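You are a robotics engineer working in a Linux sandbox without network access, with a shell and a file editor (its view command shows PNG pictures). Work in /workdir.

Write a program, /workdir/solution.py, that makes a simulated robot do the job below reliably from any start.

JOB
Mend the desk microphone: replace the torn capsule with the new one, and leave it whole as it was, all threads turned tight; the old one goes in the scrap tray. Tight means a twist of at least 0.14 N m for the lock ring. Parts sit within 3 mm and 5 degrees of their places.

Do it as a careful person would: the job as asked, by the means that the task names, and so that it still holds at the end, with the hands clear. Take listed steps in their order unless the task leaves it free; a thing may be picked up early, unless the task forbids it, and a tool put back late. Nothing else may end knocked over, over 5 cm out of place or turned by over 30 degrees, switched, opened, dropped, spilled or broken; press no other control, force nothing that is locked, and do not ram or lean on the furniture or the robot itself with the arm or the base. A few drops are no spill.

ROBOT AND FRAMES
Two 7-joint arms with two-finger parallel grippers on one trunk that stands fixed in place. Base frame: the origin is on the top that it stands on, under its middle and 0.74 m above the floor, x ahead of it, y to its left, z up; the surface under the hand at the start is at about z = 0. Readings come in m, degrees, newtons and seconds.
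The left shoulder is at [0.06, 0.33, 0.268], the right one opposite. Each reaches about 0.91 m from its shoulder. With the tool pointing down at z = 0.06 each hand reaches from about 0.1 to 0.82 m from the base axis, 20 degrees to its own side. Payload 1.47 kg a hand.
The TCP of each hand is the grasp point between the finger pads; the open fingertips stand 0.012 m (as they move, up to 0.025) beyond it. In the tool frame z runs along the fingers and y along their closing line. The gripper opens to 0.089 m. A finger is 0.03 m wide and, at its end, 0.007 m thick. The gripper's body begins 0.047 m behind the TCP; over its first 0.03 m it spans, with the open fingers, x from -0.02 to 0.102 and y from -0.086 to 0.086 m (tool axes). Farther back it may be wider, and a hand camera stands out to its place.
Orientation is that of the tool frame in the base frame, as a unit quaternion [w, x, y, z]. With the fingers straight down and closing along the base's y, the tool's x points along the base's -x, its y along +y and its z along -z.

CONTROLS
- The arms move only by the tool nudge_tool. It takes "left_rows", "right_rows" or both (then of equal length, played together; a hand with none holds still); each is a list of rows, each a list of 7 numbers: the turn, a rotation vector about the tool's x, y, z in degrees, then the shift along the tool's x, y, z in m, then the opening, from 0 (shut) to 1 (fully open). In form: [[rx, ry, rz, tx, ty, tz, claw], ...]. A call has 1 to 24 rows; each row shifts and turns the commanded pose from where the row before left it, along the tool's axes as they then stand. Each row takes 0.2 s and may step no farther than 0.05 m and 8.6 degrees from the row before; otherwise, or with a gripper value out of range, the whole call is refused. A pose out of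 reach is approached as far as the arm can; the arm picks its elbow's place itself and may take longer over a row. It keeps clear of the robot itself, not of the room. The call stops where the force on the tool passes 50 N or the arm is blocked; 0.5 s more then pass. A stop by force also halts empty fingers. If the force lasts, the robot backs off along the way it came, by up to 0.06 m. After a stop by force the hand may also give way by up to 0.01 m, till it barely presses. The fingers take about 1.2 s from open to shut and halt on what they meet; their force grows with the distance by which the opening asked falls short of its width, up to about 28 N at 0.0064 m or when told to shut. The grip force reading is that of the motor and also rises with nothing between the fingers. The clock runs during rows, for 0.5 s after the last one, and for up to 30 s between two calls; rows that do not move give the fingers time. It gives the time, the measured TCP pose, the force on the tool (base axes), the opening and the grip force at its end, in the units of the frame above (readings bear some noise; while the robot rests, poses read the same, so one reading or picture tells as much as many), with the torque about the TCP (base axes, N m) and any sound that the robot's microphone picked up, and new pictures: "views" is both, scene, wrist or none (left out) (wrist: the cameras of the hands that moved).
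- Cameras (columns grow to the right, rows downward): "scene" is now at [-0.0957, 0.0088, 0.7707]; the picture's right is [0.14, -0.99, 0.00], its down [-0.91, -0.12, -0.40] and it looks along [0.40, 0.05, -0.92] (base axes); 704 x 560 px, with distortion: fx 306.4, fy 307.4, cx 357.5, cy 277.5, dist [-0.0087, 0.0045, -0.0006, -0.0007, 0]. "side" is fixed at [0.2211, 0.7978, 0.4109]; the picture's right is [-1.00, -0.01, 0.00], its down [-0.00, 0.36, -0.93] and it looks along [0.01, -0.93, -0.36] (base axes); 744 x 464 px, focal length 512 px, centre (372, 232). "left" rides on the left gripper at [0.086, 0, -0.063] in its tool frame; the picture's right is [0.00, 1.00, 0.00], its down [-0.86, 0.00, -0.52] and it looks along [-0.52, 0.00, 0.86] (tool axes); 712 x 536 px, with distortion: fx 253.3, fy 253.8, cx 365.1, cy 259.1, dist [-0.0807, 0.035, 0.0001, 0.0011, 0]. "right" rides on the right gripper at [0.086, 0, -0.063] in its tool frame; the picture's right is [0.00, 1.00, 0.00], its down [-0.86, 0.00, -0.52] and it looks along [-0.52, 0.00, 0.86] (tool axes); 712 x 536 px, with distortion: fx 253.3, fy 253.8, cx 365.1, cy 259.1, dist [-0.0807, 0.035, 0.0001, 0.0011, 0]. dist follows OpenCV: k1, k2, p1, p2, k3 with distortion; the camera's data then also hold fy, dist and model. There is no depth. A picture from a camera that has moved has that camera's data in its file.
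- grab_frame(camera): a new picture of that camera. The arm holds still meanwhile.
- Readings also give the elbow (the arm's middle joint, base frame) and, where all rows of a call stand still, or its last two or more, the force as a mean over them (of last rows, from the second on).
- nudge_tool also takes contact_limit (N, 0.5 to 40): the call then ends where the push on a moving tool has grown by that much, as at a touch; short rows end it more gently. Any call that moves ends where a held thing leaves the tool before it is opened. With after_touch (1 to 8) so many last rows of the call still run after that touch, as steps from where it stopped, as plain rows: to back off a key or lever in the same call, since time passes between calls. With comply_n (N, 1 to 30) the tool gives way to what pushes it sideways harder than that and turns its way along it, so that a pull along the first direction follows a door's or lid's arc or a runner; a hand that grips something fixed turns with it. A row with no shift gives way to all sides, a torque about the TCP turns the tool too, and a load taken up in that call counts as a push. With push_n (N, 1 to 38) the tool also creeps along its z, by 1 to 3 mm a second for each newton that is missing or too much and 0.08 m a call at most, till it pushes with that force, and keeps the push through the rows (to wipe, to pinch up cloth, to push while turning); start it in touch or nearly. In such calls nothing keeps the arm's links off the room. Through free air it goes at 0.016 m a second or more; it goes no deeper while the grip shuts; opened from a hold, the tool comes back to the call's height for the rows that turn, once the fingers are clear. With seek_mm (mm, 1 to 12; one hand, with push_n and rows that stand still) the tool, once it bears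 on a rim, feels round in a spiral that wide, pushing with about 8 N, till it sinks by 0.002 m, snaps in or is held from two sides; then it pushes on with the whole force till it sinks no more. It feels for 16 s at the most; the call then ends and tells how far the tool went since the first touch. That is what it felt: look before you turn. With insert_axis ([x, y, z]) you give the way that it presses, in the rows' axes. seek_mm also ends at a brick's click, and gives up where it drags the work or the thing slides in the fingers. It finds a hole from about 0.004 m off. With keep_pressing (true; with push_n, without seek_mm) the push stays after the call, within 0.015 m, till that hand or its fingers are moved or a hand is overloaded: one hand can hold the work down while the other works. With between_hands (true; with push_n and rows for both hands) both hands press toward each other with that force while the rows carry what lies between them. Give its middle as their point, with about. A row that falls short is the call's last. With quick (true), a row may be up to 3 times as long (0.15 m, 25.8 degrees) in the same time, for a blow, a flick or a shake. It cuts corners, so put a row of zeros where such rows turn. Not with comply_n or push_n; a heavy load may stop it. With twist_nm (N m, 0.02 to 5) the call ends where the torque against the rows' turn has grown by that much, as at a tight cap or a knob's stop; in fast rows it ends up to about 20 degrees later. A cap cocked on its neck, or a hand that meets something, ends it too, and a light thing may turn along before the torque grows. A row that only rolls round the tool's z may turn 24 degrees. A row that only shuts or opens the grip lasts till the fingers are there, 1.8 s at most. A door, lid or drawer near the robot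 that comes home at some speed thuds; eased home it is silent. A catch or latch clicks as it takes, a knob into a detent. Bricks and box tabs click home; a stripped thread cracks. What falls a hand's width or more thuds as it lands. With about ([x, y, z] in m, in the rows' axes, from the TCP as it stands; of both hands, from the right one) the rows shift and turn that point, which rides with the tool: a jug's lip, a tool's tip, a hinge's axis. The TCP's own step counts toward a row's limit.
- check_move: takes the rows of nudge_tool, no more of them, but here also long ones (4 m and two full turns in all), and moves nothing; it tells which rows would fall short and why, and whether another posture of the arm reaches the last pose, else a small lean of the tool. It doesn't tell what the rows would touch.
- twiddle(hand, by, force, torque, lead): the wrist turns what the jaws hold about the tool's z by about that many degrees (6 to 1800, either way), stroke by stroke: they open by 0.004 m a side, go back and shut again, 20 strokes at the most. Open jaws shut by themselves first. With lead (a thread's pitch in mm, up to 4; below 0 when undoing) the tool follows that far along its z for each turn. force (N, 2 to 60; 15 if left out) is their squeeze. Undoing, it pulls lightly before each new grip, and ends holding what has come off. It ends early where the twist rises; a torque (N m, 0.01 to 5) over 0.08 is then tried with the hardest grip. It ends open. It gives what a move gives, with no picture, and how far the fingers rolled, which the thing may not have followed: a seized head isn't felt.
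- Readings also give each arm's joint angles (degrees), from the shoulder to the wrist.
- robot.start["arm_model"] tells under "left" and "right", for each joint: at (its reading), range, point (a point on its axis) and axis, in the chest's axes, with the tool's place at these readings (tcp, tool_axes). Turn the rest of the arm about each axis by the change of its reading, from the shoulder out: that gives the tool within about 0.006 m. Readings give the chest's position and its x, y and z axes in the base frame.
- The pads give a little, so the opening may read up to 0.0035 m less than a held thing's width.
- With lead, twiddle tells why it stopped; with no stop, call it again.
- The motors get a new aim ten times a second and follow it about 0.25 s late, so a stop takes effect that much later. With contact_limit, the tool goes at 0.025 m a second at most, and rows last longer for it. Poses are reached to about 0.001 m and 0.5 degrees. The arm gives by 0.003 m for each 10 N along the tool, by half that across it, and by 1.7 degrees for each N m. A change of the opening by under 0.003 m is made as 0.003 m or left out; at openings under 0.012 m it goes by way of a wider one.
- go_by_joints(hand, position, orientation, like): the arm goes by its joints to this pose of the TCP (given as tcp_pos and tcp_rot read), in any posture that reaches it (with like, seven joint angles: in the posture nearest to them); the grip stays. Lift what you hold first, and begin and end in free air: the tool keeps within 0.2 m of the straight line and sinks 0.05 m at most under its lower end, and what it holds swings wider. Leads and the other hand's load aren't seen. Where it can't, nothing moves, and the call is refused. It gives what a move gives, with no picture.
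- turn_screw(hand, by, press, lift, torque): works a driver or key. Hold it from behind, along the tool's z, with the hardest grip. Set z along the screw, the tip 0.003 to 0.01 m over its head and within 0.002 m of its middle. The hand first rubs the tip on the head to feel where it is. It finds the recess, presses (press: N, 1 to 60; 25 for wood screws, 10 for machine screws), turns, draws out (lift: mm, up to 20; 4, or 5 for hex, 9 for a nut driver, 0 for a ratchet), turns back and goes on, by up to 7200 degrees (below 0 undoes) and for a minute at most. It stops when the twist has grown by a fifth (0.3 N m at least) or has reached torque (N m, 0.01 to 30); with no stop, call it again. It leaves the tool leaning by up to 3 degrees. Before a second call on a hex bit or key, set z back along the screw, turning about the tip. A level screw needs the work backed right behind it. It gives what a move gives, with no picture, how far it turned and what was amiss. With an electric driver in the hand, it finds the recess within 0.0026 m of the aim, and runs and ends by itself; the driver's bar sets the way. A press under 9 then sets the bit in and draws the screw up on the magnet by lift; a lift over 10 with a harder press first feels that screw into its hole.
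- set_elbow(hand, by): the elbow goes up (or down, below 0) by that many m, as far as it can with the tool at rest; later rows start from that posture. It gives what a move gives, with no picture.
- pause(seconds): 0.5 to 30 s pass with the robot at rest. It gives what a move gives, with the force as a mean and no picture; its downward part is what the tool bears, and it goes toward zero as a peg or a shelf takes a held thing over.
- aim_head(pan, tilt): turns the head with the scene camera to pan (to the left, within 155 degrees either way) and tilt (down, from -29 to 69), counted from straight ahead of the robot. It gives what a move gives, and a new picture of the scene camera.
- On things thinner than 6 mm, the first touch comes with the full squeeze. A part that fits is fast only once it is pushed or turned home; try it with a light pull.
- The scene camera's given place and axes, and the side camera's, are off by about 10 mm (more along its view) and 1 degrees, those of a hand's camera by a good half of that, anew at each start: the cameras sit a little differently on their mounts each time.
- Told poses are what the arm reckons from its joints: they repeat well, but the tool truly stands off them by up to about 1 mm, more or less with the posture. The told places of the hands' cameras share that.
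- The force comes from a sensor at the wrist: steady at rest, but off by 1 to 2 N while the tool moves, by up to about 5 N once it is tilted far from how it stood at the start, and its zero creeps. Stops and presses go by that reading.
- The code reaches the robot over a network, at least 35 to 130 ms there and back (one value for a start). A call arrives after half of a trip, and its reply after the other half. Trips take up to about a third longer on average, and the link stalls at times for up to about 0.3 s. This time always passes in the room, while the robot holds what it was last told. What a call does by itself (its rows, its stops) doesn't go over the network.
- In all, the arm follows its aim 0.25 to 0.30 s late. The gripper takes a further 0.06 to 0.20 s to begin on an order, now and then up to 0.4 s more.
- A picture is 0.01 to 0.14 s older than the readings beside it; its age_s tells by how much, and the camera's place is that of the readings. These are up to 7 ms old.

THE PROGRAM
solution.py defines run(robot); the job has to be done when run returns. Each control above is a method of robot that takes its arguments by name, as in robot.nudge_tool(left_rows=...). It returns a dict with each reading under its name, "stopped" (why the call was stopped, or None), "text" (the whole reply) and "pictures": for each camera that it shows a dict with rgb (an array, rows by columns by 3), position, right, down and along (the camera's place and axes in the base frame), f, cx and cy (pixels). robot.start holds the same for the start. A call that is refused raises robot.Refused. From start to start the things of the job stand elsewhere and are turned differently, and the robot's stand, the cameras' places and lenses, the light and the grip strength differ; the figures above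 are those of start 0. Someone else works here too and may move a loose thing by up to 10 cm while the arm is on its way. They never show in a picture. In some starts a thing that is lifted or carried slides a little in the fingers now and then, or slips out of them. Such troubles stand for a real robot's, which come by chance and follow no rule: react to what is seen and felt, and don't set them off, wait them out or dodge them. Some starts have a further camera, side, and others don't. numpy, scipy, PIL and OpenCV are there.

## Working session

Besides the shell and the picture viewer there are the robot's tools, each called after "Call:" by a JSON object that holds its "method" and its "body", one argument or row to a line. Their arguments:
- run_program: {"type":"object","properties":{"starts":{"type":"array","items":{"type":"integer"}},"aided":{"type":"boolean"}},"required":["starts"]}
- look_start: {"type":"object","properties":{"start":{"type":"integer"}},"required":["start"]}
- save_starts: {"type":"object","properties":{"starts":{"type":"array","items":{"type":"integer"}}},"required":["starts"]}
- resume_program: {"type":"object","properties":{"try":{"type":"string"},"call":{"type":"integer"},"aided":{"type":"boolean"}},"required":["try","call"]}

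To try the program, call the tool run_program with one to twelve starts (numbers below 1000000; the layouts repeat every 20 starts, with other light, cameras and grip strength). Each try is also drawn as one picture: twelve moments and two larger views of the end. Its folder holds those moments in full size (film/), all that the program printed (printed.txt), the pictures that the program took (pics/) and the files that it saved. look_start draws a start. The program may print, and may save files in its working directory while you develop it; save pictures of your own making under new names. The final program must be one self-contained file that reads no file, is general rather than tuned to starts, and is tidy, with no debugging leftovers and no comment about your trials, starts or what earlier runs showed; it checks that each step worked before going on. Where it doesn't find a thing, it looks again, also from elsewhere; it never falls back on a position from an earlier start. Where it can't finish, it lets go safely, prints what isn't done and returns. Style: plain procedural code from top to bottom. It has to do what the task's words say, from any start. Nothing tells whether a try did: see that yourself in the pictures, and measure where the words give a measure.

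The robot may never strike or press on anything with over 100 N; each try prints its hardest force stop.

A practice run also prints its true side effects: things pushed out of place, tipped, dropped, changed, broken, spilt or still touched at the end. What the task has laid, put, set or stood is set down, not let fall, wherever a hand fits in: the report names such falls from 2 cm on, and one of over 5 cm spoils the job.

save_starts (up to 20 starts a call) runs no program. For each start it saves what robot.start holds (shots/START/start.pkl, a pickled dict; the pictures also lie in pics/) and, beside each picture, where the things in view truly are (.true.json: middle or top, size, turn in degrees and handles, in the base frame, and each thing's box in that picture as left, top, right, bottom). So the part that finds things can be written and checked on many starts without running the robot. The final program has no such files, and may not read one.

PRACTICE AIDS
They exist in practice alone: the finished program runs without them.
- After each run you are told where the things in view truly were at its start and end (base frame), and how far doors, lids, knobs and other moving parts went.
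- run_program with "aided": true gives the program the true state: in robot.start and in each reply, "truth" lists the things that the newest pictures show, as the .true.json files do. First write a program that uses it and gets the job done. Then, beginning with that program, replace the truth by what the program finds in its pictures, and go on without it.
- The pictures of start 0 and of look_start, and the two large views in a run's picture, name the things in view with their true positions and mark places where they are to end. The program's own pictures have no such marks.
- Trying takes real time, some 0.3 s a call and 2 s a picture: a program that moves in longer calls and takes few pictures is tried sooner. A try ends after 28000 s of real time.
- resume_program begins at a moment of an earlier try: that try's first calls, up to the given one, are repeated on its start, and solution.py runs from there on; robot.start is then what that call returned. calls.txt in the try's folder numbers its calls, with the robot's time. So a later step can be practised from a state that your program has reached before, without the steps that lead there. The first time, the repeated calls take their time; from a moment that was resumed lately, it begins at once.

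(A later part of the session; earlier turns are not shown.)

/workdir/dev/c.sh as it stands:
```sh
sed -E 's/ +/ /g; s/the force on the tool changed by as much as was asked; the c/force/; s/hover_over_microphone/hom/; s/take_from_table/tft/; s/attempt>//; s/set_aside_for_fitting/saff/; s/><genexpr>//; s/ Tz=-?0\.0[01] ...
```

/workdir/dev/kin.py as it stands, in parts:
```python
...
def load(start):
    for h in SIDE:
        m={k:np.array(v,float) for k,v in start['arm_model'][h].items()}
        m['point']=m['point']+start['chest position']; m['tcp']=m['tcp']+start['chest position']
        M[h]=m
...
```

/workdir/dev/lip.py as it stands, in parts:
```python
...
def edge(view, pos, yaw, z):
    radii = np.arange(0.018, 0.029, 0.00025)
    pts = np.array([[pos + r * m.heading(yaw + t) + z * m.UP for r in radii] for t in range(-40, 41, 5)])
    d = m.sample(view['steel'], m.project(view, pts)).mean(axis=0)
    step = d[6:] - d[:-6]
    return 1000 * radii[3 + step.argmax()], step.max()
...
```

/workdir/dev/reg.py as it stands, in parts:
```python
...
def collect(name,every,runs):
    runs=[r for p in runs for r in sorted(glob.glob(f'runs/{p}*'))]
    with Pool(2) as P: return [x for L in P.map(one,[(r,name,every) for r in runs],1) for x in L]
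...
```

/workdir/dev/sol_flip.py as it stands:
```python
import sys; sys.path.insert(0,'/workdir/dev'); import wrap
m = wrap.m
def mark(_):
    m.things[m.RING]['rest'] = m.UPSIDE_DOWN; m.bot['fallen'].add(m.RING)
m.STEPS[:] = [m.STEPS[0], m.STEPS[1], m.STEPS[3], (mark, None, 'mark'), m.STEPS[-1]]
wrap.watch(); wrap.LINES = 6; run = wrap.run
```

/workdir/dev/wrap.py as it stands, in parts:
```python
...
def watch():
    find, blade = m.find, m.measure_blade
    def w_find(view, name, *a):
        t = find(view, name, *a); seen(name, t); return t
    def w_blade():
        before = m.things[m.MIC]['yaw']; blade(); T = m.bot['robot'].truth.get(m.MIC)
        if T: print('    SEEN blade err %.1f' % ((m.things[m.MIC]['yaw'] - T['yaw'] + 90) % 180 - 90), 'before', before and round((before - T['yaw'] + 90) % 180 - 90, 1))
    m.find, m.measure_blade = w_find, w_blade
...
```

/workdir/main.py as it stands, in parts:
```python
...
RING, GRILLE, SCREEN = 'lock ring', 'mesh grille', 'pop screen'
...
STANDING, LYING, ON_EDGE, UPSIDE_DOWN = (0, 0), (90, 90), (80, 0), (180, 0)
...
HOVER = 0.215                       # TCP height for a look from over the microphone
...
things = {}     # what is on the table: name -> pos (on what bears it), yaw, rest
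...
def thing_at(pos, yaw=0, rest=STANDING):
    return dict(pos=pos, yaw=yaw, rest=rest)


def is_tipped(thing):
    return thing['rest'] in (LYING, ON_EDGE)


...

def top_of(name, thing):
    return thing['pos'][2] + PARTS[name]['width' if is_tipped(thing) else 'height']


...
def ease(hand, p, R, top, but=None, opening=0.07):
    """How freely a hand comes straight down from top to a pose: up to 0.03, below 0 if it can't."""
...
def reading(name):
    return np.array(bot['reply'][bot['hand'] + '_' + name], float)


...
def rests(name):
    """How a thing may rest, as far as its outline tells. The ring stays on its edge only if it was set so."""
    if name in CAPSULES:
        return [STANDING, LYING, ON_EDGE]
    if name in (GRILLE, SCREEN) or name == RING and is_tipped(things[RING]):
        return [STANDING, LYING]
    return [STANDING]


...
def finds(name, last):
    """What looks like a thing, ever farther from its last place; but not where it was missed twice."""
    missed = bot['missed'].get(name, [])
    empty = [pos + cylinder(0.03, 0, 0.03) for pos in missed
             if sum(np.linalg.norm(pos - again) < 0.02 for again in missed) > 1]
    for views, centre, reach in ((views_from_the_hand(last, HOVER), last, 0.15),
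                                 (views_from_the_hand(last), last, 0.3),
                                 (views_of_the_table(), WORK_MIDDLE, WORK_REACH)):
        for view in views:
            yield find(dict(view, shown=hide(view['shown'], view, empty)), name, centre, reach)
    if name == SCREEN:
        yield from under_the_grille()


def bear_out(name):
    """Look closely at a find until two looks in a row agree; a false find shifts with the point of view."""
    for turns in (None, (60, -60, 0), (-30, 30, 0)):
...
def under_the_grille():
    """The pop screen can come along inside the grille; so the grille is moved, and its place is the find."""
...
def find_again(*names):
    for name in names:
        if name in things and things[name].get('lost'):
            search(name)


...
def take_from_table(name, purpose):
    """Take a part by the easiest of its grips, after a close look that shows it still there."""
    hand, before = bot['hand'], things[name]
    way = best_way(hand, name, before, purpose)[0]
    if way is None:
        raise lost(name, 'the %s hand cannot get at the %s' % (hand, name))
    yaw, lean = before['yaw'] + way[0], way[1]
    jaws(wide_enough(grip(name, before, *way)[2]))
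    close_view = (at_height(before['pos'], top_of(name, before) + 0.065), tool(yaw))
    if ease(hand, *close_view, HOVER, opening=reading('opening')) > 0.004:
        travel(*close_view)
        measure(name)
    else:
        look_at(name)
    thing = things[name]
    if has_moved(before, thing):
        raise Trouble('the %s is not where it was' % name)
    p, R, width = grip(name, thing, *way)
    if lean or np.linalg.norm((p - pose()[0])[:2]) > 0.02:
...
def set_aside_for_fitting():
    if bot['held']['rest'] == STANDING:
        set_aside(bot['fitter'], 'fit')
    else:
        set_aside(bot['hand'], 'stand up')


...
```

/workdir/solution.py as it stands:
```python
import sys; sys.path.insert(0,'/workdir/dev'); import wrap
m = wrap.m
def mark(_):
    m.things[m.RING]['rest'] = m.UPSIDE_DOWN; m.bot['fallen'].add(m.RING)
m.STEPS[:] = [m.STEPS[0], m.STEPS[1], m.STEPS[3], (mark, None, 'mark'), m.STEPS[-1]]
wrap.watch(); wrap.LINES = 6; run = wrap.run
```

```bash
cd /workdir && sed -n 66,112p runs/056_start430/log.txt | sh dev/c.sh 200; echo; sed -n 150,180p runs/056_start439/log.txt | sh dev/c.sh 200; cat dev/reg2.py
```

```text
69 [116] l make_ready>tft>travel>swing p=[ 0.2598 -0.2106 0.0811] y=80 op=0.0773 
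 SEEN lock ring err 0.9 -2.0 yaw 0.0 truth [0.26, -0.209, 0.008] tilt 0
71 [118] l make_ready>tft>travel>swing p=[ 0.2308 -0.3031 0.0926] y=68 Tz=0.02 op=0.0773 
72 [120] l make_ready>tft>travel>swing p=[ 0.2624 -0.2015 0.0963] y=80 Tz=-0.1 op=0.0773 
73 [121] l fit>make_ready>tft>move p=[ 0.2622 -0.2027 0.0431] y=80 Tz=-0.04 op=0.0773 
74 [122] l fit>make_ready>tft>move contact_limit=4 p=[ 0.2619 -0.2019 0.0265] y=80 Tz=-0.1 op=0.0773 
75 [124] l make_ready>tft>close_on>jaws p=[ 0.262 -0.2019 0.0268] y=80 Tz=-0.08 op=0.0568 
76 [125] l fit>make_ready>tft>move p=[ 0.2625 -0.2019 0.0757] y=80 Tz=-0.1 op=0.0568 
77 [128] l put_down>travel>rise>move p=[ 0.2627 -0.202 0.2152] y=80 Tz=-0.04 op=0.0568 
78 [131] l set_aside>put_down>travel>swing p=[ 0.1285 -0.015 0.2143] y=53 op=0.0564 
79 [132] l set_aside>put_down>travel>move p=[ 0.1288 -0.0154 0.0972] y=54 op=0.0564 
80 [133] l saff>set_aside>put_down>move p=[ 0.1287 -0.014 0.0729] y=54 Tz=-0.02 op=0.0564 
81 [135] l saff>set_aside>put_down>move contact_limit=2 p=[ 0.1283 -0.0152 0.0364] y=53 Tz=0.02 op=0.0564 STOP force 
82 [136] l saff>set_aside>put_down>jaws p=[ 0.1283 -0.0152 0.0364] y=53 Tz=0.02 op=0.0805 
83 [138] l set_aside>put_down>rise>move p=[ 0.1284 -0.0146 0.1226] y=53 op=0.0805 
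84 [139] l look_at>fly_over>travel>swing p=[0.14 0.0003 0.2149] y=104 op=0.0805 
 SEEN lock ring err 0.6 -0.3 yaw -2.3 lying truth [0.137, 0.002, 0.029] tilt 90
86 [141] l fit>make_ready>tft>jaws p=[0.1401 0.0001 0.2149] y=104 op=0.0764 
87 [142] l make_ready>tft>travel>swing p=[0.1375 0.0016 0.1218] y=52 op=0.0764 
MISSEEN lock ring err -106.3 108.9 yaw 0.0 truth [0.137, 0.002, 0.029] tilt 90
Could not screw the lock ring tight yet: the lock ring is not where it was.
89 [144] l draw_back>jaws p=[0.1375 0.0016 0.122 ] y=52 op=0.0883 
90 [145] l draw_back>rise>move p=[0.1375 0.0024 0.2395] y=52 op=0.0883 
91 [148] l take_over>raise_arm>travel>swing p=[0.2944 0.2212 0.601 ] y=155 op=0.0883 
92 [150] r use>take_over>raise_arm>swing p=[ 0.2939 -0.2217 0.6009] y=-155 F=[-1.4, 0.2, 1.1] Tz=-0.02 op=0.0888 
93 [152] l use>take_over>raise_arm>swing p=[ 0.194 -0.0381 0.9005] y=110 Tz=-0.09 op=0.0883 
94 [155] r calibrate>fly_over>travel>swing p=[ 0.1352 -0.1477 0.2995] y=128 op=0.0888 
96 [156] r calibrate>fly_over>travel>swing p=[ 0.1313 -0.1473 0.2147] y=128 Tz=-0.02 op=0.0888 
98 [160] r calibrate>fly_over>travel>swing p=[ 0.1311 -0.1471 0.215 ] y=-112 Tz=-0.02 op=0.0888 
100 [161] r calibrate>fly_over>travel>swing p=[ 0.1312 -0.1471 0.3 ] y=-112 Tz=-0.02 op=0.0888 
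102 [164] r calibrate>fly_over>travel>swing p=[ 0.1312 -0.147 0.2996] y=8 Tz=-0.02 op=0.0888 
104 [166] r calibrate>fly_over>travel>swing p=[ 0.1315 -0.1473 0.2143] y=8 op=0.0888 
106 [168] r fit>make_ready>tft>jaws p=[ 0.1315 -0.1473 0.2145] y=8 Tz=-0.02 op=0.0768 
107 [171] r look_at>fly_over>travel>swing p=[0.031 0.1113 0.2147] y=-86 op=0.0768 
UNSEEN lock ring None truth ([0.137, 0.002, 0.029], 90)
Could not screw the lock ring tight yet: the lock ring is not to be seen.
109 [172] r draw_back>jaws p=[0.0303 0.1109 0.2148] y=-86 op=0.0888 
110 [173] r draw_back>rise>move p=[0.0306 0.1106 0.2395] y=-86 op=0.0888 
111 [175] r raise_arm>travel>swing p=[ 0.2947 -0.2217 0.6012] y=-155 op=0.0888 
112 [177] r views_from_the_hand>fly_over>travel>swing p=[0.0306 0.1113 0.2152] y=-86 F=[-0.5, 0.0, 1.0] Tz=-0.02 op=0.0888 
MISSEEN lock ring err -66.1 -84.2 yaw 0.0 truth [0.137, 0.002, 0.029] tilt 90
114 [179] r bear_out>fly_over>travel>swing p=[0.1815 0.1108 0.2153] y=-86 op=0.0888 
115 [180] r bear_out>fly_over>travel>swing p=[ 0.071 -0.083 0.2149] y=-92 Tz=-0.02 op=0.0888 
MISSEEN lock ring err -93.5 6.6 yaw 0.0 truth [0.137, 0.002, 0.029] tilt 90
117 [182] r bear_out>fly_over>travel>swing p=[ 0.2221 -0.083 0.2152] y=-92 Tz=-0.02 op=0.0888 
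118 [185] r bear_out>fly_over>travel>swing p=[0.0429 0.0091 0.2148] y=-152 op=0.0888 
UNSEEN lock ring None truth ([0.137, 0.002, 0.029], 90)

158 [258] l set_aside>put_down>travel>swing p=[ 0.2462 -0.1864 0.0972] y=158 Tz=0.04 op=0.0568 
159 [259] l saff>set_aside>put_down>move p=[ 0.2471 -0.1863 0.0726] y=159 Tz=0.03 op=0.0568 
160 [262] l saff>set_aside>put_down>move contact_limit=2 p=[ 0.2467 -0.1868 0.0363] y=158 Tz=0.02 op=0.0568 STOP force 
161 [263] l saff>set_aside>put_down>jaws p=[ 0.2467 -0.1869 0.0363] y=158 Tz=0.05 op=0.0808 
162 [264] l set_aside>put_down>rise>move p=[ 0.2474 -0.1866 0.1215] y=158 Tz=0.04 op=0.0808 
163 [266] l look_at>fly_over>travel>swing p=[ 0.23 -0.1797 0.2152] y=108 op=0.0808 
 SEEN lock ring err -0.7 -0.8 yaw 1.3 lying truth [0.23, -0.181, 0.029] tilt 90
165 [267] l fit>make_ready>tft>jaws p=[ 0.2303 -0.1798 0.2149] y=109 op=0.0768 
166 [269] l make_ready>tft>travel>swing p=[ 0.2288 -0.1813 0.1222] y=159 op=0.0768 
MISSEEN lock ring err -6.5 6.6 yaw 0.0 truth [0.23, -0.181, 0.029] tilt 90
Could not screw the lock ring tight yet: the lock ring is not where it was.
168 [270] l draw_back>jaws p=[ 0.2289 -0.1813 0.1223] y=159 op=0.0888 
169 [271] l draw_back>rise>move p=[ 0.2291 -0.1821 0.2405] y=159 op=0.0888 
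170 [273] l raise_arm>travel>swing p=[0.2949 0.2208 0.6011] y=155 op=0.0888 
171 [275] l fit>make_ready>tft>jaws p=[0.2949 0.2206 0.601 ] y=155 op=0.0768 
172 [277] l make_ready>tft>travel>swing p=[ 0.2233 -0.174 0.0808] y=159 op=0.0768 
MISSEEN lock ring err -14.5 10.9 yaw 0.0 truth [0.23, -0.181, 0.029] tilt 90
174 [278] l fit>make_ready>tft>move p=[ 0.2156 -0.1709 0.0465] y=159 op=0.0768 
175 [279] l fit>make_ready>tft>move contact_limit=4 p=[ 0.2153 -0.17 0.0297] y=159 op=0.0768 
176 [281] l make_ready>tft>close_on>jaws p=[ 0.2161 -0.1696 0.0298] y=159 op=0.0557 
177 [282] l fit>make_ready>tft>move p=[ 0.2149 -0.1699 0.0797] y=159 Tz=-0.02 op=0.0557 
178 [286] l set_aside>put_down>travel>swing p=[ 0.3206 -0.2105 0.0894] y=116 op=0.0557 
179 [287] l saff>set_aside>put_down>move p=[ 0.3215 -0.2102 0.0656] y=116 op=0.0557 
180 [289] l saff>set_aside>put_down>move contact_limit=2 p=[ 0.3209 -0.2105 0.0298] y=115 op=0.0557 STOP force 
181 [291] l saff>set_aside>put_down>jaws p=[ 0.3198 -0.2093 0.0298] y=115 op=0.0795 
182 [292] l set_aside>put_down>rise>move p=[ 0.3197 -0.2096 0.0813] y=115 op=0.0795 
183 [293] l look_at>fly_over>travel>swing p=[ 0.3197 -0.2103 0.2155] y=116 op=0.0795 
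UNSEEN lock ring None truth ([0.328, -0.225, 0.028], 90)
Could not screw the lock ring tight yet: the lock ring is not to be seen.
185 [294] l draw_back>jaws p=[ 0.3197 -0.2103 0.2154] y=116 op=0.0888 
186 [295] l draw_back>rise>move p=[ 0.3196 -0.2098 0.2389] y=116 op=0.0888 
"""Offline regression of the whole find() on saved hand pictures: prints only the misses. usage: reg2.py RUN..."""
import sys,glob; sys.path.insert(0,'/workdir/dev'); import reg; from reg import *
def one(a):
    run=a[0]; L=[]
    for name in m.PARTS:
        for d in cases(run,name,1):
            view=setup(d,name); T=d['T'][name]; t=m.find(view,name,m.things[name]['pos'],.12); z=d['reply'][d['cam']+'_tcp_pos'][2]
            head='%s %s %-11s z%.2f t%3.0f c%.3f'%(run[5:8]+'_'+run.split('start')[1],d['file'].split('/')[-1][:3],name,z,T['tilt'],T['centre'][2])
            if t is None: L.append((1,head+' unseen')); continue
            e,dy,same=wrap.error(name,t,T); e=np.linalg.norm(e)
            L.append((not same or e>6 or abs(dy)>13,head+' %s z%.3f e%.0f y%.0f s%.2f'%(wrap.WORD[t['rest']],t['pos'][2],e,dy,t.get('score',0))))
    return L
reg.one=one
R=collect(None,1,sys.argv[1:]); print('\n'.join(l for b,l in R if b)); print(sum(b for b,_ in R),'of',len(R))
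```

```bash
cd /workdir && cat dev/reg.py; ls runs/056_start430/pics | head -20; ls runs/056_start439/pics | head -40
```

```text
"""Offline regression of find() on saved hand pictures. usage: reg.py NAME every RUN..."""
import sys,glob; sys.path.insert(0,'/workdir/dev'); from vis import *
from multiprocessing import Pool
def cases(run,name,every=1):
    out=[];k=0
    for d in data.load(run):
        if d['cam']=='scene' or d['cam'] not in d.get('mounts',{}): continue
        t=d['T'].get(name)
        if not t or (d['held'] and d['held']['name']==name) or t['centre'][2]>.06: continue
        p=np.array(d['reply'][d['cam']+'_tcp_pos'])
        if np.linalg.norm((p-t['centre'])[:2])>.08: continue
        k+=1
        if t['tilt']>10 and not (name in m.CAPSULES and t['centre'][2]<.009) or k%every==0: out.append(d)
    return out
def setup(d,name):
    state(d); m.bot['mounts']=d['mounts']; t=d['T'][name]
    m.things[name]=wrap.from_truth(name,t); m.things[name]['pos']=m.things[name]['pos']+np.r_[np.random.uniform(-.01,.01,2),0]
    return m.take_view(d['cam'])
def one(a):
    run,name,every=a; L=[]
    for d in cases(run,name,every):
        view=setup(d,name); T=d['T'][name]
        v=dict(view,shown=m.others_hidden(view,name,0))
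        fits=[m.best_fit(v,name,rest,m.things[name]['pos'],.12) for rest in m.rests(name)]
        z=d['reply'][d['cam']+'_tcp_pos'][2]
        L.append(dict(run=run[5:],file=d['file'],z=z,T=T,fits=fits,errs=[wrap.error(name,f[0],T) for f in fits],true=wrap.from_truth(name,T)['rest']))
    return L
def collect(name,every,runs):
    runs=[r for p in runs for r in sorted(glob.glob(f'runs/{p}*'))]
    with Pool(2) as P: return [x for L in P.map(one,[(r,name,every) for r in runs],1) for x in L]
if __name__=='__main__':
    name=getattr(m,sys.argv[1]); R=collect(name,int(sys.argv[2]),sys.argv[3:]); pickle.dump(R,open(f'/tmp/reg_{sys.argv[1]}.pkl','wb'))
    for x in R:
        print(x['run'][:3]+x['run'][-3:],x['file'].split('/')[-1][:3],'z%.2f'%x['z'],'t%3.0f'%x['T']['tilt'],' | '.join('%5.1f %.2f e%4.1f y%3.0f'%(f[1][0],f[1][1],np.linalg.norm(e[0]),e[1]) for f,e in zip(x['fits'],x['errs'])))
000_left.json
000_left.png
000_right.json
000_right.png
000_scene.json
000_scene.png
000_side.json
000_side.png
006_scene.json
006_scene.png
007_scene.json
007_scene.png
011_left.json
011_left.png
013_left.json
013_left.png
015_left.json
015_left.png
018_left.json
018_left.png
000_left.json
000_left.png
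000_right.json
000_right.png
000_scene.json
000_scene.png
000_side.json
000_side.png
006_scene.json
006_scene.png
007_scene.json
007_scene.png
011_right.json
011_right.png
013_right.json
013_right.png
015_right.json
015_right.png
018_right.json
018_right.png
020_right.json
020_right.png
022_right.json
022_right.png
026_right.json
026_right.png
092_left.json
092_left.png
094_left.json
094_left.png
096_left.json
096_left.png
098_left.json
098_left.png
101_left.json
101_left.png
103_left.json
103_left.png
108_left.json
108_left.png
```

```bash
cd /workdir && cat > dev/edge.py <<'EOF'
import sys,glob; sys.path.insert(0,'/workdir/dev'); import reg; from reg import *
m.rests=lambda name:[m.STANDING,m.LYING]
def cases(run,name,every=1):
    out=[];k=0
    for d in data.load(run):
        if d['cam']=='scene' or d['cam'] not in d.get('mounts',{}): continue
        t=d['T'].get(name)
        if not t or (d['held'] and d['held']['name']==name) or t['centre'][2]>.06: continue
        p=np.array(d['reply'][d['cam']+'_tcp_pos'])
        if np.linalg.norm((p-t['centre'])[:2])>.08: continue
        if 45<t['tilt']<135: out.append(d)
    return out[:14]
reg.cases=cases
R=collect(m.RING,1,sys.argv[1:])
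for x in R:
    print(x['run'][:3]+x['run'][-3:],x['file'].split('/')[-1][:3],'z%.2f'%x['z'],'t%3.0f'%x['T']['tilt'],' | '.join('%5.1f %.2f e%5.1f y%3.0f'%(f[1][0],f[1][1],np.linalg.norm(e[0]),e[1]) for f,e in zip(x['fits'],x['errs'])))
EOF
timeout 550 python3 dev/edge.py 056
```

```text
056421 105 z0.22 t 90  17.0 0.10 e 17.8 y  0 |  44.3 0.31 e  2.5 y -1
056421 109 z0.12 t 90  47.2 0.21 e 10.2 y  0 |  67.4 0.30 e  3.6 y  1
056421 196 z0.21 t 90  17.0 0.10 e 17.8 y  0 |  42.0 0.30 e  2.3 y -0
056421 199 z0.12 t 90  47.4 0.21 e 10.1 y  0 |  66.8 0.29 e  3.7 y -0
056424 107 z0.22 t 90  19.0 0.11 e 11.2 y  0 |  41.7 0.28 e  1.6 y -1
056424 110 z0.12 t 90  51.1 0.23 e  9.8 y  0 |  68.5 0.30 e  1.2 y -1
056424 174 z0.21 t 90  19.1 0.11 e  9.5 y  0 |  43.5 0.29 e  1.8 y -2
056424 177 z0.12 t 90  51.4 0.23 e  9.6 y  0 |  70.7 0.30 e  1.6 y -1
056430 106 z0.21 t 90  24.0 0.26 e143.0 y  0 |  44.8 0.29 e  0.7 y -2
056430 109 z0.12 t 90  53.8 0.22 e  9.4 y  0 |  39.7 0.13 e127.5 y 46
056430 198 z0.22 t 90  26.7 0.19 e 93.6 y  0 |  39.5 0.25 e  2.2 y -1
056430 229 z0.21 t 90  23.9 0.26 e138.1 y  0 |  53.5 0.34 e  1.3 y -1
056430 258 z0.21 t 90  26.1 0.26 e136.4 y  0 |  42.7 0.26 e  0.3 y -2
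056430 273 z0.21 t 90  27.6 0.29 e141.2 y  0 |  45.0 0.28 e  0.7 y -2
056430 282 z0.21 t 90  29.1 0.31 e136.6 y  0 |  43.2 0.27 e  0.6 y -2
056430 335 z0.21 t 90  24.0 0.13 e  7.1 y  0 |  52.4 0.33 e  1.4 y -1
056430 374 z0.22 t 90  26.3 0.26 e136.1 y  0 |  44.3 0.27 e  0.3 y -2
056430 388 z0.21 t 90  26.5 0.28 e140.6 y  0 |  45.0 0.28 e  0.6 y -2
056430 398 z0.21 t 90  28.9 0.30 e136.7 y  0 |  43.3 0.27 e  0.7 y -2
056430 450 z0.21 t 90  23.4 0.26 e138.0 y  0 |  52.8 0.33 e  1.3 y -0
056430 494 z0.21 t 90  26.0 0.26 e135.7 y  0 |  43.6 0.27 e  0.4 y -2
056430 509 z0.21 t 90  28.2 0.30 e142.0 y  0 |  44.6 0.28 e  0.6 y -2
056432 311 z0.22 t 90  13.7 0.08 e  8.5 y  0 |  48.0 0.33 e  2.0 y -0
056432 314 z0.12 t 90  56.7 0.25 e 11.8 y  0 |  77.4 0.33 e  2.0 y  3
056432 377 z0.22 t 90  15.4 0.09 e 19.0 y  0 |  46.6 0.32 e  1.3 y -1
056432 380 z0.12 t 90  57.2 0.25 e 11.5 y  0 |  81.7 0.35 e  1.2 y  2
056432 389 z0.08 t 90  72.1 0.25 e 17.3 y  0 | 117.0 0.36 e  3.1 y  3
056432 448 z0.22 t 90  15.7 0.09 e 19.5 y  0 |  47.3 0.33 e  1.6 y -0
056432 451 z0.12 t 90  55.5 0.24 e 11.5 y  0 |  80.0 0.34 e  1.3 y  3
056433 106 z0.22 t 90  13.2 0.08 e 11.9 y  0 |  40.9 0.27 e  0.5 y  1
056433 110 z0.12 t 90  57.1 0.23 e 10.2 y  0 |  67.9 0.27 e  0.6 y -1
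056433 169 z0.21 t 90  13.7 0.08 e  9.4 y  0 |  41.2 0.27 e  0.7 y  0
056433 173 z0.12 t 90  56.1 0.23 e 11.5 y  0 |  70.7 0.28 e  0.4 y -2
056436 106 z0.21 t 90  12.3 0.08 e  9.2 y  0 |  37.6 0.26 e  0.3 y -1
056436 109 z0.12 t 90  53.2 0.24 e  9.4 y  0 |  60.8 0.27 e  2.0 y  0
056436 171 z0.22 t 90  12.4 0.08 e 24.2 y  0 |  36.0 0.25 e  1.1 y -1
056436 174 z0.12 t 90  52.5 0.24 e  9.0 y  0 |  61.9 0.28 e  2.5 y  0
056436 181 z0.08 t 90  67.7 0.26 e 16.2 y  0 |  93.5 0.32 e  3.2 y  1
056439 124 z0.22 t 90  18.3 0.10 e  7.0 y  0 |  43.0 0.27 e  1.5 y  2
056439 127 z0.12 t 90  55.3 0.22 e 10.0 y  0 |  22.5 0.09 e 18.1 y 82
056439 195 z0.22 t 90  18.8 0.10 e  7.9 y  0 |  47.2 0.29 e  1.1 y  1
056439 198 z0.12 t 90  53.1 0.21 e  9.0 y  0 |  23.4 0.10 e 17.8 y 82
056439 205 z0.08 t 90  78.6 0.26 e 18.2 y  0 |  37.2 0.11 e 15.1 y 88
056439 217 z0.22 t 90  20.2 0.11 e  4.9 y  0 |  42.5 0.25 e  0.9 y -1
056439 222 z0.22 t 90  21.0 0.11 e  7.7 y  0 |  42.7 0.25 e  1.1 y -2
056439 225 z0.22 t 90  19.7 0.11 e 14.7 y  0 |  45.1 0.29 e  1.3 y  2
056439 227 z0.21 t 90  17.1 0.10 e 13.8 y  0 |  44.9 0.28 e  1.7 y -2
056439 229 z0.30 t 90  14.2 0.10 e  5.7 y  0 |  33.7 0.27 e  1.0 y -1
056439 231 z0.30 t 90  12.3 0.09 e 15.2 y  0 |  36.1 0.30 e  1.1 y  1
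056439 234 z0.30 t 90  12.7 0.09 e  4.1 y  0 |  34.9 0.28 e  1.5 y -2
056439 241 z0.22 t 90  26.9 0.15 e  4.8 y  0 |  43.4 0.27 e  1.2 y -2
056439 245 z0.21 t 90  28.1 0.16 e  2.3 y  0 |  45.8 0.28 e  1.0 y -2
056446 105 z0.21 t 90  17.7 0.10 e  5.4 y  0 |  40.5 0.26 e  1.2 y -1
056446 109 z0.12 t 90  52.3 0.23 e 10.5 y  0 |  20.6 0.10 e 16.1 y-67
056446 122 z0.22 t 90  19.8 0.12 e 11.8 y  0 |  40.9 0.27 e  1.9 y -1
056446 125 z0.12 t 90  59.3 0.26 e  9.6 y  0 |  72.1 0.30 e  2.1 y  1
056446 181 z0.21 t 90  18.5 0.11 e  7.6 y  0 |  41.4 0.28 e  1.7 y  0
056446 184 z0.12 t 90  50.6 0.22 e 10.0 y  0 |  19.0 0.09 e 19.7 y-85
056446 196 z0.22 t 90  19.8 0.12 e  7.9 y  0 |  45.2 0.30 e  1.2 y -0
056446 199 z0.12 t 90  57.4 0.25 e 10.4 y  0 |  74.4 0.31 e  1.1 y  2
```

```bash
cd /workdir && python3 - <<'EOF'
s=open('main.py').read()
def rep(a,b):
    global s
    assert s.count(a)==1,(a,s.count(a))
    s=s.replace(a,b)
rep('''    """How a thing may rest, as far as its outline tells. The ring stays on its edge only if it was set so."""
''','''    """How a thing may rest, as far as its outline tells. The ring seldom stays on its edge unless it is set so."""
''')
rep('''    if name in (GRILLE, SCREEN) or name == RING and is_tipped(things[RING]):
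        return [STANDING, LYING]
''','''    if name in (GRILLE, SCREEN) or is_ring_on_edge(name):
        return [STANDING, LYING]
''')
rep('''def top_of(name, thing):
''','''def is_ring_on_edge(name):
    return name == RING and is_tipped(things[RING])


def top_of(name, thing):
''')
rep('''    """What looks like a thing, ever farther from its last place; but not where it was missed twice."""
''','''    """What looks like a thing, ever farther from its last place; but not where it was missed twice.
    A ring that lies flat nowhere is then looked for on its edge."""
''')
rep('''    if name == SCREEN:
        yield from under_the_grille()
''','''    if name == SCREEN:
        yield from under_the_grille()
    elif name == RING and not is_ring_on_edge(name):
        things[RING]['rest'] = LYING
        yield from finds(name, last)
''')
rep('''    """Take a part by the easiest of its grips, after a close look that shows it still there."""
''','''    """Take a part by the easiest of its grips, after a look that shows it still there: from close by,
    unless the camera would then look straight through it."""
''')
rep('''    if ease(hand, *close_view, HOVER, opening=reading('opening')) > 0.004:
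''','''    if not is_ring_on_edge(name) and ease(hand, *close_view, HOVER, opening=reading('opening')) > 0.004:
''')
open('main.py','w').write(s)
EOF
awk 'length>120' main.py; cp main.py dev/main_v12.py; timeout 500 python3 dev/mock.py 0 8 12 2>&1 | tail -8; cp dev/sol_flip.py solution.py
```

```text
0 The microphone is mended.
END calls 274 clock 409 cpu 6
8 The microphone is mended.
END calls 384 clock 539 cpu 7
12 The microphone is mended.
END calls 429 clock 570 cpu 7
```

```bash
cd /workdir && cat > dev/sol_flip2.py <<'EOF'
import sys; sys.path.insert(0,'/workdir/dev'); import wrap
import numpy as np
m = wrap.m
def mark(_):
    m.things[m.RING]['rest'] = m.UPSIDE_DOWN; m.bot['fallen'].add(m.RING)
def edge(_):
    m.find_again(m.RING)
    m.take_from_table(m.RING, 'stand up'); m.set_aside_for_fitting()
    m.things[m.RING] = dict(m.thing_at(m.things[m.RING]['pos'] + np.array([.02, .02, 0])), lost=True)
m.STEPS[:] = [m.STEPS[0], m.STEPS[1], m.STEPS[3], (mark, None, 'mark'), (edge, None, 'edge'), m.STEPS[-1]]
wrap.watch(); wrap.LINES = 8; run = wrap.run
EOF
cp dev/sol_flip2.py solution.py
```

```text
(no output)
```

Call:
{"method": "run_program", "body": {
  "starts": [430,439,432,446],
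  "aided": true
}}

```text
start 430: the program ran to its end; ended at 563 s after 358 calls; force stops 0; side effects: none; picture: runs/057_start430/film.png
truly, at the start (base frame, m): microphone body middle [0.135, -0.147, 0.053], turned -137.0 degrees; mesh grille middle [0.135, -0.147, 0.119], turned -137.0 degrees; new capsule middle [0.288, -0.053, 0.007], turned -36.0 degrees; lock ring middle [0.135, -0.147, 0.085], turned -137.0 degrees; scrap tray top [0.225, 0.23, 0.003], turned -90.0 degrees; microphone leaflet middle [0.46, 0.013, 0.133], turned -81.0 degrees; lint free wipes box middle [0.295, -0.63, 0.03], turned -81.0 degrees
truly, at the end (base frame, m): microphone body middle [0.135, -0.147, 0.053], turned -137.0 degrees; mesh grille middle [0.135, -0.148, 0.119], turned -136.0 degrees; new capsule middle [0.288, -0.053, 0.007], turned -36.0 degrees; lock ring middle [0.135, -0.147, 0.085], turned 167.0 degrees; scrap tray top [0.225, 0.23, 0.003], turned -90.0 degrees
UNSEEN lock ring None truth ([0.136, 0.002, 0.029], 90)
UNSEEN lock ring None truth ([0.136, 0.002, 0.029], 90)
UNSEEN lock ring None truth ([0.136, 0.002, 0.029], 90)
Could not screw the lock ring tight yet: the lock ring is upside down.
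Could not screw the lock ring tight yet: the lock ring slipped out of the fingers.
Could not screw the lock ring tight yet: the lock ring is upside down.
The microphone is mended.
END calls 358 clock 563 cpu 16

start 439: the program ran to its end; ended at 385 s after 230 calls; force stops 0; side effects: none; picture: runs/057_start439/film.png
truly, at the start (base frame, m): microphone body middle [0.333, -0.053, 0.053], turned -79.0 degrees; mesh grille middle [0.333, -0.053, 0.119], turned -79.0 degrees; new capsule middle [0.078, -0.129, 0.007], turned -89.0 degrees; lock ring middle [0.333, -0.053, 0.085], turned -79.0 degrees; scrap tray top [0.225, 0.13, 0.003], turned -90.0 degrees; microphone leaflet middle [0.553, -0.093, 0.133], turned -93.0 degrees; scrap tray middle [0.225, 0.13, 0.013], turned -90.0 degrees; silica gel box middle [0.295, 0.47, 0.03], turned -99.0 degrees
truly, at the end (base frame, m): microphone body middle [0.334, -0.054, 0.053], turned -80.0 degrees; mesh grille middle [0.334, -0.054, 0.119], turned -80.0 degrees; new capsule middle [0.078, -0.129, 0.007], turned -89.0 degrees; lock ring middle [0.334, -0.054, 0.085], turned 140.0 degrees; scrap tray top [0.225, 0.13, 0.003], turned -90.0 degrees
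UNSEEN lock ring None truth ([0.318, -0.211, 0.029], 90)
MISSEEN lock ring err -1.9 -9.9 yaw 0.0  truth [0.318, -0.211, 0.029] tilt 90
UNSEEN lock ring None truth ([0.318, -0.211, 0.029], 90)
UNSEEN lock ring None truth ([0.318, -0.211, 0.029], 90)
UNSEEN lock ring None truth ([0.318, -0.211, 0.029], 90)
UNSEEN lock ring None truth ([0.318, -0.211, 0.029], 90)
The microphone is mended.
END calls 230 clock 385 cpu 11

start 432: the program ran to its end; ended at 736 s after 522 calls; force stops 0; side effects: none; picture: runs/057_start432/film.png
truly, at the start (base frame, m): microphone body middle [0.052, 0.168, 0.053], turned -72.0 degrees; mesh grille middle [0.052, 0.168, 0.119], turned -72.0 degrees; new capsule middle [0.274, 0.077, 0.007], turned -116.0 degrees; lock ring middle [0.052, 0.168, 0.085], turned -72.0 degrees; scrap tray top [0.283, 0.194, 0.003], turned 67.0 degrees; microphone leaflet middle [0.501, 0.093, 0.133], turned -94.0 degrees; scrap tray middle [0.283, 0.194, 0.013], turned 67.0 degrees; silica gel box middle [0.295, 0.77, 0.03], turned -99.0 degrees
truly, at the end (base frame, m): microphone body middle [0.052, 0.168, 0.053], turned -72.0 degrees; mesh grille middle [0.053, 0.168, 0.119], turned -72.0 degrees; new capsule middle [0.274, 0.077, 0.007], turned -116.0 degrees; lock ring middle [0.052, 0.168, 0.085], turned -52.0 degrees; scrap tray top [0.283, 0.194, 0.003], turned 67.0 degrees
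UNSEEN lock ring None truth ([0.199, 0.03, 0.028], 90)
UNSEEN lock ring None truth ([0.199, 0.03, 0.028], 90)
UNSEEN lock ring None truth ([0.199, 0.03, 0.028], 90)
UNSEEN lock ring None truth ([0.199, 0.03, 0.028], 90)
UNSEEN lock ring None truth ([0.199, 0.03, 0.028], 90)
UNSEEN lock ring None truth ([0.199, 0.03, 0.028], 90)
The microphone is mended.
END calls 522 clock 736 cpu 12

start 446: the program ran to its end; ended at 364 s after 210 calls; force stops 0; side effects: none; picture: runs/057_start446/film.png
truly, at the start (base frame, m): microphone body middle [0.16, -0.041, 0.053], turned -61.0 degrees; mesh grille middle [0.16, -0.041, 0.119], turned -61.0 degrees; new capsule middle [0.216, -0.173, 0.007], turned -156.0 degrees; lock ring middle [0.16, -0.041, 0.085], turned -61.0 degrees; scrap tray top [0.225, 0.18, 0.003], turned -90.0 degrees; microphone leaflet middle [0.488, -0.167, 0.133], turned -73.0 degrees; scrap tray middle [0.225, 0.18, 0.013], turned -90.0 degrees
truly, at the end (base frame, m): microphone body middle [0.16, -0.041, 0.053], turned -61.0 degrees; mesh grille middle [0.16, -0.041, 0.119], turned -61.0 degrees; new capsule middle [0.216, -0.173, 0.007], turned -156.0 degrees; lock ring middle [0.16, -0.041, 0.085], turned 88.0 degrees; scrap tray top [0.225, 0.18, 0.003], turned -90.0 degrees
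Could not screw the lock ring tight yet: the lock ring is upside down.
The microphone is mended.
END calls 210 clock 364 cpu 8
```

```bash
cd /workdir && cp main.py solution.py && grep -n -E "open\(|import |truth|pickle" solution.py
```

```text
2:from contextlib import suppress
4:import cv2
5:import numpy as np
6:from scipy.optimize import least_squares
7:from scipy.spatial.transform import Rotation
```

Call:
{"method": "run_program", "body": {
  "starts": [460,461,462,463,464,465,466,467,468,469,470,471]
}}

```text
start 460: the program ran to its end; ended at 466 s after 276 calls; force stops 0; side effects: none; picture: runs/058_start460/film.png
truly, at the start (base frame, m): microphone body middle [0.206, 0.066, 0.053], turned -37.0 degrees; mesh grille middle [0.206, 0.066, 0.119], turned -37.0 degrees; new capsule middle [0.264, -0.273, 0.007], turned -11.0 degrees; lock ring middle [0.206, 0.066, 0.085], turned -37.0 degrees; scrap tray top [0.225, 0.28, 0.003], turned -90.0 degrees; microphone leaflet middle [0.447, 0.067, 0.133], turned -82.0 degrees; scrap tray middle [0.225, 0.28, 0.013], turned -90.0 degrees
truly, at the end (base frame, m): microphone body middle [0.206, 0.066, 0.053], turned -37.0 degrees; mesh grille middle [0.206, 0.066, 0.119], turned -37.0 degrees; new capsule middle [0.206, 0.066, 0.117], turned 147.0 degrees; lock ring middle [0.206, 0.066, 0.085], turned -1.0 degrees; torn capsule middle [0.226, 0.279, 0.023], turned -105.0 degrees; scrap tray top [0.225, 0.281, 0.003], turned -90.0 degrees
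Could not stand the new capsule up yet: the new capsule slipped out of the fingers.
The microphone is mended.

start 461: the program ran to its end; ended at 1202 s after 661 calls; force stops 0; side effects: none; picture: runs/058_start461/film.png
truly, at the start (base frame, m): microphone body middle [0.241, 0.013, 0.053], turned -142.0 degrees; mesh grille middle [0.241, 0.013, 0.119], turned -142.0 degrees; new capsule middle [0.179, -0.162, 0.007], turned -166.0 degrees; lock ring middle [0.241, 0.013, 0.085], turned -142.0 degrees; scrap tray top [0.225, 0.28, 0.003], turned -90.0 degrees; microphone leaflet middle [0.449, 0.048, 0.133], turned -89.0 degrees; scrap tray middle [0.225, 0.28, 0.013], turned -90.0 degrees
truly, at the end (base frame, m): microphone body middle [0.239, 0.01, 0.053], turned -144.0 degrees; pop screen middle [0.109, -0.029, 0.025], turned 139.0 degrees; mesh grille middle [0.321, -0.208, 0.033], turned -128.0 degrees; new capsule middle [0.261, -0.121, 0.019], turned -156.0 degrees; lock ring middle [0.141, 0.12, 0.008], turned -89.0 degrees; torn capsule middle [0.144, 0.131, 0.017], turned 75.0 degrees; scrap tray top [0.225, 0.28, 0.003], turned -90.0 degrees
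Could not take off the pop screen yet: the pop screen is not on the microphone.
Could not pull off the torn capsule yet: the capsule does not come off.
Could not pull off the torn capsule yet: the torn capsule is not on the microphone.
Could not pull off the torn capsule yet: the torn capsule is not on the microphone.
Could not pull off the torn capsule yet: the torn capsule is not on the microphone.
Could not pull off the torn capsule yet: the torn capsule is not on the microphone.
Could not pull off the torn capsule yet: the torn capsule is not on the microphone.
Could not pull off the torn capsule yet: the torn capsule is not on the microphone.
Could not pull off the torn capsule yet: the torn capsule is not on the microphone.
Could not pull off the torn capsule yet: the torn capsule is not on the microphone.
Could not pull off the torn capsule yet: the torn capsule is not on the microphone.
Not done: pull off the torn capsule; put the torn capsule in the scrap tray; fit the new capsule; put the pop screen back; put the grille back; screw the lock ring tight.

start 462: the program ran to its end; ended at 468 s after 274 calls; force stops 0; side effects: none; picture: runs/058_start462/film.png
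truly, at the start (base frame, m): microphone body middle [0.182, -0.002, 0.053], turned -118.0 degrees; mesh grille middle [0.182, -0.002, 0.119], turned -118.0 degrees; new capsule middle [0.234, -0.296, 0.007], turned 43.0 degrees; lock ring middle [0.182, -0.002, 0.085], turned -118.0 degrees; scrap tray top [0.275, 0.23, 0.003], turned -90.0 degrees; microphone leaflet middle [0.55, 0.061, 0.133], turned -93.0 degrees; scrap tray middle [0.275, 0.23, 0.013], turned -90.0 degrees
truly, at the end (base frame, m): microphone body middle [0.18, -0.003, 0.053], turned -117.0 degrees; mesh grille middle [0.18, -0.003, 0.119], turned -121.0 degrees; new capsule middle [0.18, -0.003, 0.117], turned 64.0 degrees; lock ring middle [0.18, -0.003, 0.085], turned -82.0 degrees; torn capsule middle [0.276, 0.231, 0.023], turned -111.0 degrees; scrap tray top [0.275, 0.231, 0.003], turned -90.0 degrees
The microphone is mended.

start 463: the program ran to its end; ended at 502 s after 280 calls; force stops 0; side effects: none; picture: runs/058_start463/film.png
truly, at the start (base frame, m): microphone body middle [0.167, -0.06, 0.053], turned -146.0 degrees; mesh grille middle [0.167, -0.06, 0.119], turned -146.0 degrees; new capsule middle [0.195, -0.207, 0.007], turned -33.0 degrees; lock ring middle [0.167, -0.06, 0.085], turned -146.0 degrees; scrap tray top [0.225, 0.33, 0.003], turned -90.0 degrees; microphone leaflet middle [0.449, 0.037, 0.133], turned -89.0 degrees; lint free wipes box middle [0.295, -0.53, 0.03], turned -81.0 degrees; scrap tray middle [0.225, 0.33, 0.013], turned -90.0 degrees
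truly, at the end (base frame, m): microphone body middle [0.166, -0.06, 0.053], turned -148.0 degrees; mesh grille middle [0.166, -0.06, 0.119], turned -139.0 degrees; new capsule middle [0.166, -0.06, 0.117], turned 32.0 degrees; lock ring middle [0.166, -0.06, 0.085], turned -110.0 degrees; torn capsule middle [0.225, 0.331, 0.023], turned -104.0 degrees; scrap tray top [0.225, 0.331, 0.003], turned -90.0 degrees
The microphone is mended.

start 464: the program ran to its end; ended at 571 s after 324 calls; force stops 0; side effects: none; picture: runs/058_start464/film.png
truly, at the start (base frame, m): microphone body middle [0.196, -0.138, 0.053], turned -103.0 degrees; mesh grille middle [0.196, -0.138, 0.119], turned -103.0 degrees; new capsule middle [0.189, 0.084, 0.007], turned -43.0 degrees; lock ring middle [0.196, -0.138, 0.085], turned -103.0 degrees; scrap tray top [0.275, 0.18, 0.003], turned -90.0 degrees; microphone leaflet middle [0.55, -0.126, 0.133], turned -107.0 degrees; lint free wipes box middle [0.345, -0.68, 0.03], turned -81.0 degrees; scrap tray middle [0.275, 0.18, 0.013], turned -90.0 degrees
truly, at the end (base frame, m): microphone body middle [0.196, -0.137, 0.053], turned -103.0 degrees; mesh grille middle [0.196, -0.137, 0.119], turned -104.0 degrees; new capsule middle [0.196, -0.137, 0.117], turned -101.0 degrees; lock ring middle [0.196, -0.137, 0.085], turned -61.0 degrees; torn capsule middle [0.275, 0.179, 0.023], turned -125.0 degrees; scrap tray top [0.275, 0.18, 0.003], turned -90.0 degrees
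Could not fit the new capsule yet: the new capsule does not go onto its seat.
The microphone is mended.

start 465: the program ran to its end; ended at 528 s after 276 calls; force stops 0; side effects: none; picture: runs/058_start465/film.png
truly, at the start (base frame, m): microphone body middle [0.293, 0.086, 0.053], turned -120.0 degrees; mesh grille middle [0.293, 0.086, 0.119], turned -120.0 degrees; new capsule middle [0.166, -0.251, 0.007], turned -134.0 degrees; lock ring middle [0.293, 0.086, 0.085], turned -120.0 degrees; scrap tray top [0.225, 0.33, 0.003], turned -90.0 degrees; microphone leaflet middle [0.509, 0.105, 0.133], turned -90.0 degrees; scrap tray middle [0.225, 0.33, 0.013], turned -90.0 degrees
truly, at the end (base frame, m): microphone body middle [0.293, 0.086, 0.053], turned -120.0 degrees; mesh grille middle [0.293, 0.086, 0.119], turned -122.0 degrees; new capsule middle [0.293, 0.086, 0.117], turned 59.0 degrees; lock ring middle [0.293, 0.086, 0.085], turned -83.0 degrees; torn capsule middle [0.227, 0.33, 0.023], turned -104.0 degrees; scrap tray top [0.225, 0.331, 0.003], turned -90.0 degrees
The microphone is mended.

start 466: the program ran to its end; ended at 491 s after 289 calls; force stops 0; side effects: none; picture: runs/058_start466/film.png
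truly, at the start (base frame, m): microphone body middle [0.16, -0.041, 0.053], turned -61.0 degrees; mesh grille middle [0.16, -0.041, 0.119], turned -61.0 degrees; new capsule middle [0.216, -0.173, 0.007], turned -156.0 degrees; lock ring middle [0.16, -0.041, 0.085], turned -61.0 degrees; scrap tray top [0.225, 0.18, 0.003], turned -90.0 degrees; microphone leaflet middle [0.488, -0.167, 0.133], turned -73.0 degrees; scrap tray middle [0.225, 0.18, 0.013], turned -90.0 degrees
truly, at the end (base frame, m): microphone body middle [0.159, -0.044, 0.053], turned -64.0 degrees; mesh grille middle [0.159, -0.043, 0.119], turned -61.0 degrees; new capsule middle [0.159, -0.044, 0.117], turned 116.0 degrees; lock ring middle [0.159, -0.044, 0.085], turned -23.0 degrees; torn capsule middle [0.226, 0.179, 0.023], turned -108.0 degrees; scrap tray top [0.226, 0.181, 0.003], turned -90.0 degrees
Could not put the pop screen back yet: the fingers did not close on the pop screen.
The microphone is mended.

start 467: the program ran to its end; ended at 561 s after 336 calls; force stops 0; side effects: none; picture: runs/058_start467/film.png
truly, at the start (base frame, m): microphone body middle [0.269, 0.095, 0.053], turned -75.0 degrees; mesh grille middle [0.269, 0.095, 0.119], turned -75.0 degrees; new capsule middle [0.134, -0.192, 0.007], turned -175.0 degrees; lock ring middle [0.269, 0.095, 0.085], turned -75.0 degrees; scrap tray top [0.275, 0.38, 0.003], turned -90.0 degrees; microphone leaflet middle [0.484, 0.141, 0.133], turned -90.0 degrees; scrap tray middle [0.275, 0.38, 0.013], turned -90.0 degrees
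truly, at the end (base frame, m): microphone body middle [0.267, 0.093, 0.053], turned -75.0 degrees; mesh grille middle [0.267, 0.092, 0.119], turned -75.0 degrees; new capsule middle [0.267, 0.093, 0.117], turned -76.0 degrees; lock ring middle [0.267, 0.093, 0.085], turned -31.0 degrees; torn capsule middle [0.274, 0.38, 0.023], turned -107.0 degrees; scrap tray top [0.276, 0.382, 0.003], turned -90.0 degrees
Could not stand the new capsule up yet: the new capsule slipped out of the fingers.
Could not stand the new capsule up yet: the new capsule slipped out of the fingers.
The microphone is mended.

start 468: the program ran to its end; ended at 626 s after 375 calls; force stops 0; side effects: none; picture: runs/058_start468/film.png
truly, at the start (base frame, m): microphone body middle [0.074, 0.164, 0.053], turned -137.0 degrees; mesh grille middle [0.074, 0.164, 0.119], turned -137.0 degrees; new capsule middle [0.136, -0.003, 0.007], turned -58.0 degrees; lock ring middle [0.074, 0.164, 0.085], turned -137.0 degrees; scrap tray top [0.225, 0.43, 0.003], turned -90.0 degrees; microphone leaflet middle [0.471, 0.047, 0.133], turned -99.0 degrees; scrap tray middle [0.225, 0.43, 0.013], turned -90.0 degrees; silica gel box middle [0.295, 0.77, 0.03], turned -99.0 degrees
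truly, at the end (base frame, m): microphone body middle [0.075, 0.162, 0.053], turned -138.0 degrees; pop screen middle [0.075, 0.162, 0.117], turned -136.0 degrees; mesh grille middle [0.075, 0.162, 0.119], turned -136.0 degrees; new capsule middle [0.075, 0.162, 0.117], turned -136.0 degrees; lock ring middle [0.075, 0.162, 0.085], turned -119.0 degrees; torn capsule middle [0.223, 0.431, 0.023], turned -148.0 degrees; scrap tray top [0.225, 0.43, 0.003], turned -90.0 degrees
The microphone is mended.

start 469: the program ran to its end; ended at 485 s after 280 calls; force stops 0; side effects: none; picture: runs/058_start469/film.png
truly, at the start (base frame, m): microphone body middle [0.214, -0.026, 0.053], turned -153.0 degrees; mesh grille middle [0.214, -0.026, 0.119], turned -153.0 degrees; new capsule middle [0.263, -0.236, 0.007], turned 148.0 degrees; lock ring middle [0.214, -0.026, 0.085], turned -153.0 degrees; scrap tray top [0.275, 0.18, 0.003], turned -90.0 degrees; microphone leaflet middle [0.552, -0.218, 0.133], turned -87.0 degrees; scrap tray middle [0.275, 0.18, 0.013], turned -90.0 degrees
truly, at the end (base frame, m): microphone body middle [0.212, -0.028, 0.053], turned -151.0 degrees; mesh grille middle [0.212, -0.028, 0.119], turned -151.0 degrees; new capsule middle [0.212, -0.028, 0.117], turned -153.0 degrees; lock ring middle [0.212, -0.028, 0.085], turned -116.0 degrees; torn capsule middle [0.277, 0.177, 0.023], turned -113.0 degrees; scrap tray top [0.276, 0.181, 0.003], turned -90.0 degrees
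The microphone is mended.

start 470: the program ran to its end; ended at 471 s after 276 calls; force stops 0; side effects: none; picture: runs/058_start470/film.png
truly, at the start (base frame, m): microphone body middle [0.135, -0.147, 0.053], turned -137.0 degrees; mesh grille middle [0.135, -0.147, 0.119], turned -137.0 degrees; new capsule middle [0.288, -0.053, 0.007], turned -36.0 degrees; lock ring middle [0.135, -0.147, 0.085], turned -137.0 degrees; scrap tray top [0.225, 0.23, 0.003], turned -90.0 degrees; microphone leaflet middle [0.46, 0.013, 0.133], turned -81.0 degrees; lint free wipes box middle [0.295, -0.63, 0.03], turned -81.0 degrees
truly, at the end (base frame, m): microphone body middle [0.135, -0.148, 0.053], turned -137.0 degrees; mesh grille middle [0.135, -0.148, 0.119], turned -138.0 degrees; new capsule middle [0.135, -0.148, 0.117], turned -138.0 degrees; lock ring middle [0.135, -0.148, 0.085], turned -99.0 degrees; torn capsule middle [0.223, 0.231, 0.023], turned -61.0 degrees; scrap tray top [0.225, 0.23, 0.003], turned -90.0 degrees
The microphone is mended.

start 471: the program ran to its end; ended at 481 s after 276 calls; force stops 0; side effects: none; picture: runs/058_start471/film.png
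truly, at the start (base frame, m): microphone body middle [0.361, -0.015, 0.053], turned -106.0 degrees; mesh grille middle [0.361, -0.015, 0.119], turned -106.0 degrees; new capsule middle [0.162, -0.083, 0.007], turned 33.0 degrees; lock ring middle [0.361, -0.015, 0.085], turned -106.0 degrees; scrap tray top [0.162, 0.051, 0.003], turned 18.0 degrees; microphone leaflet middle [0.591, 0.048, 0.133], turned -94.0 degrees; scrap tray middle [0.162, 0.051, 0.013], turned 18.0 degrees
truly, at the end (base frame, m): microphone body middle [0.359, -0.017, 0.053], turned -105.0 degrees; mesh grille middle [0.36, -0.016, 0.119], turned -106.0 degrees; new capsule middle [0.359, -0.017, 0.117], turned -106.0 degrees; lock ring middle [0.359, -0.017, 0.085], turned -71.0 degrees; torn capsule middle [0.164, 0.05, 0.023], turned -105.0 degrees; scrap tray top [0.162, 0.052, 0.003], turned 18.0 degrees
The microphone is mended.
```

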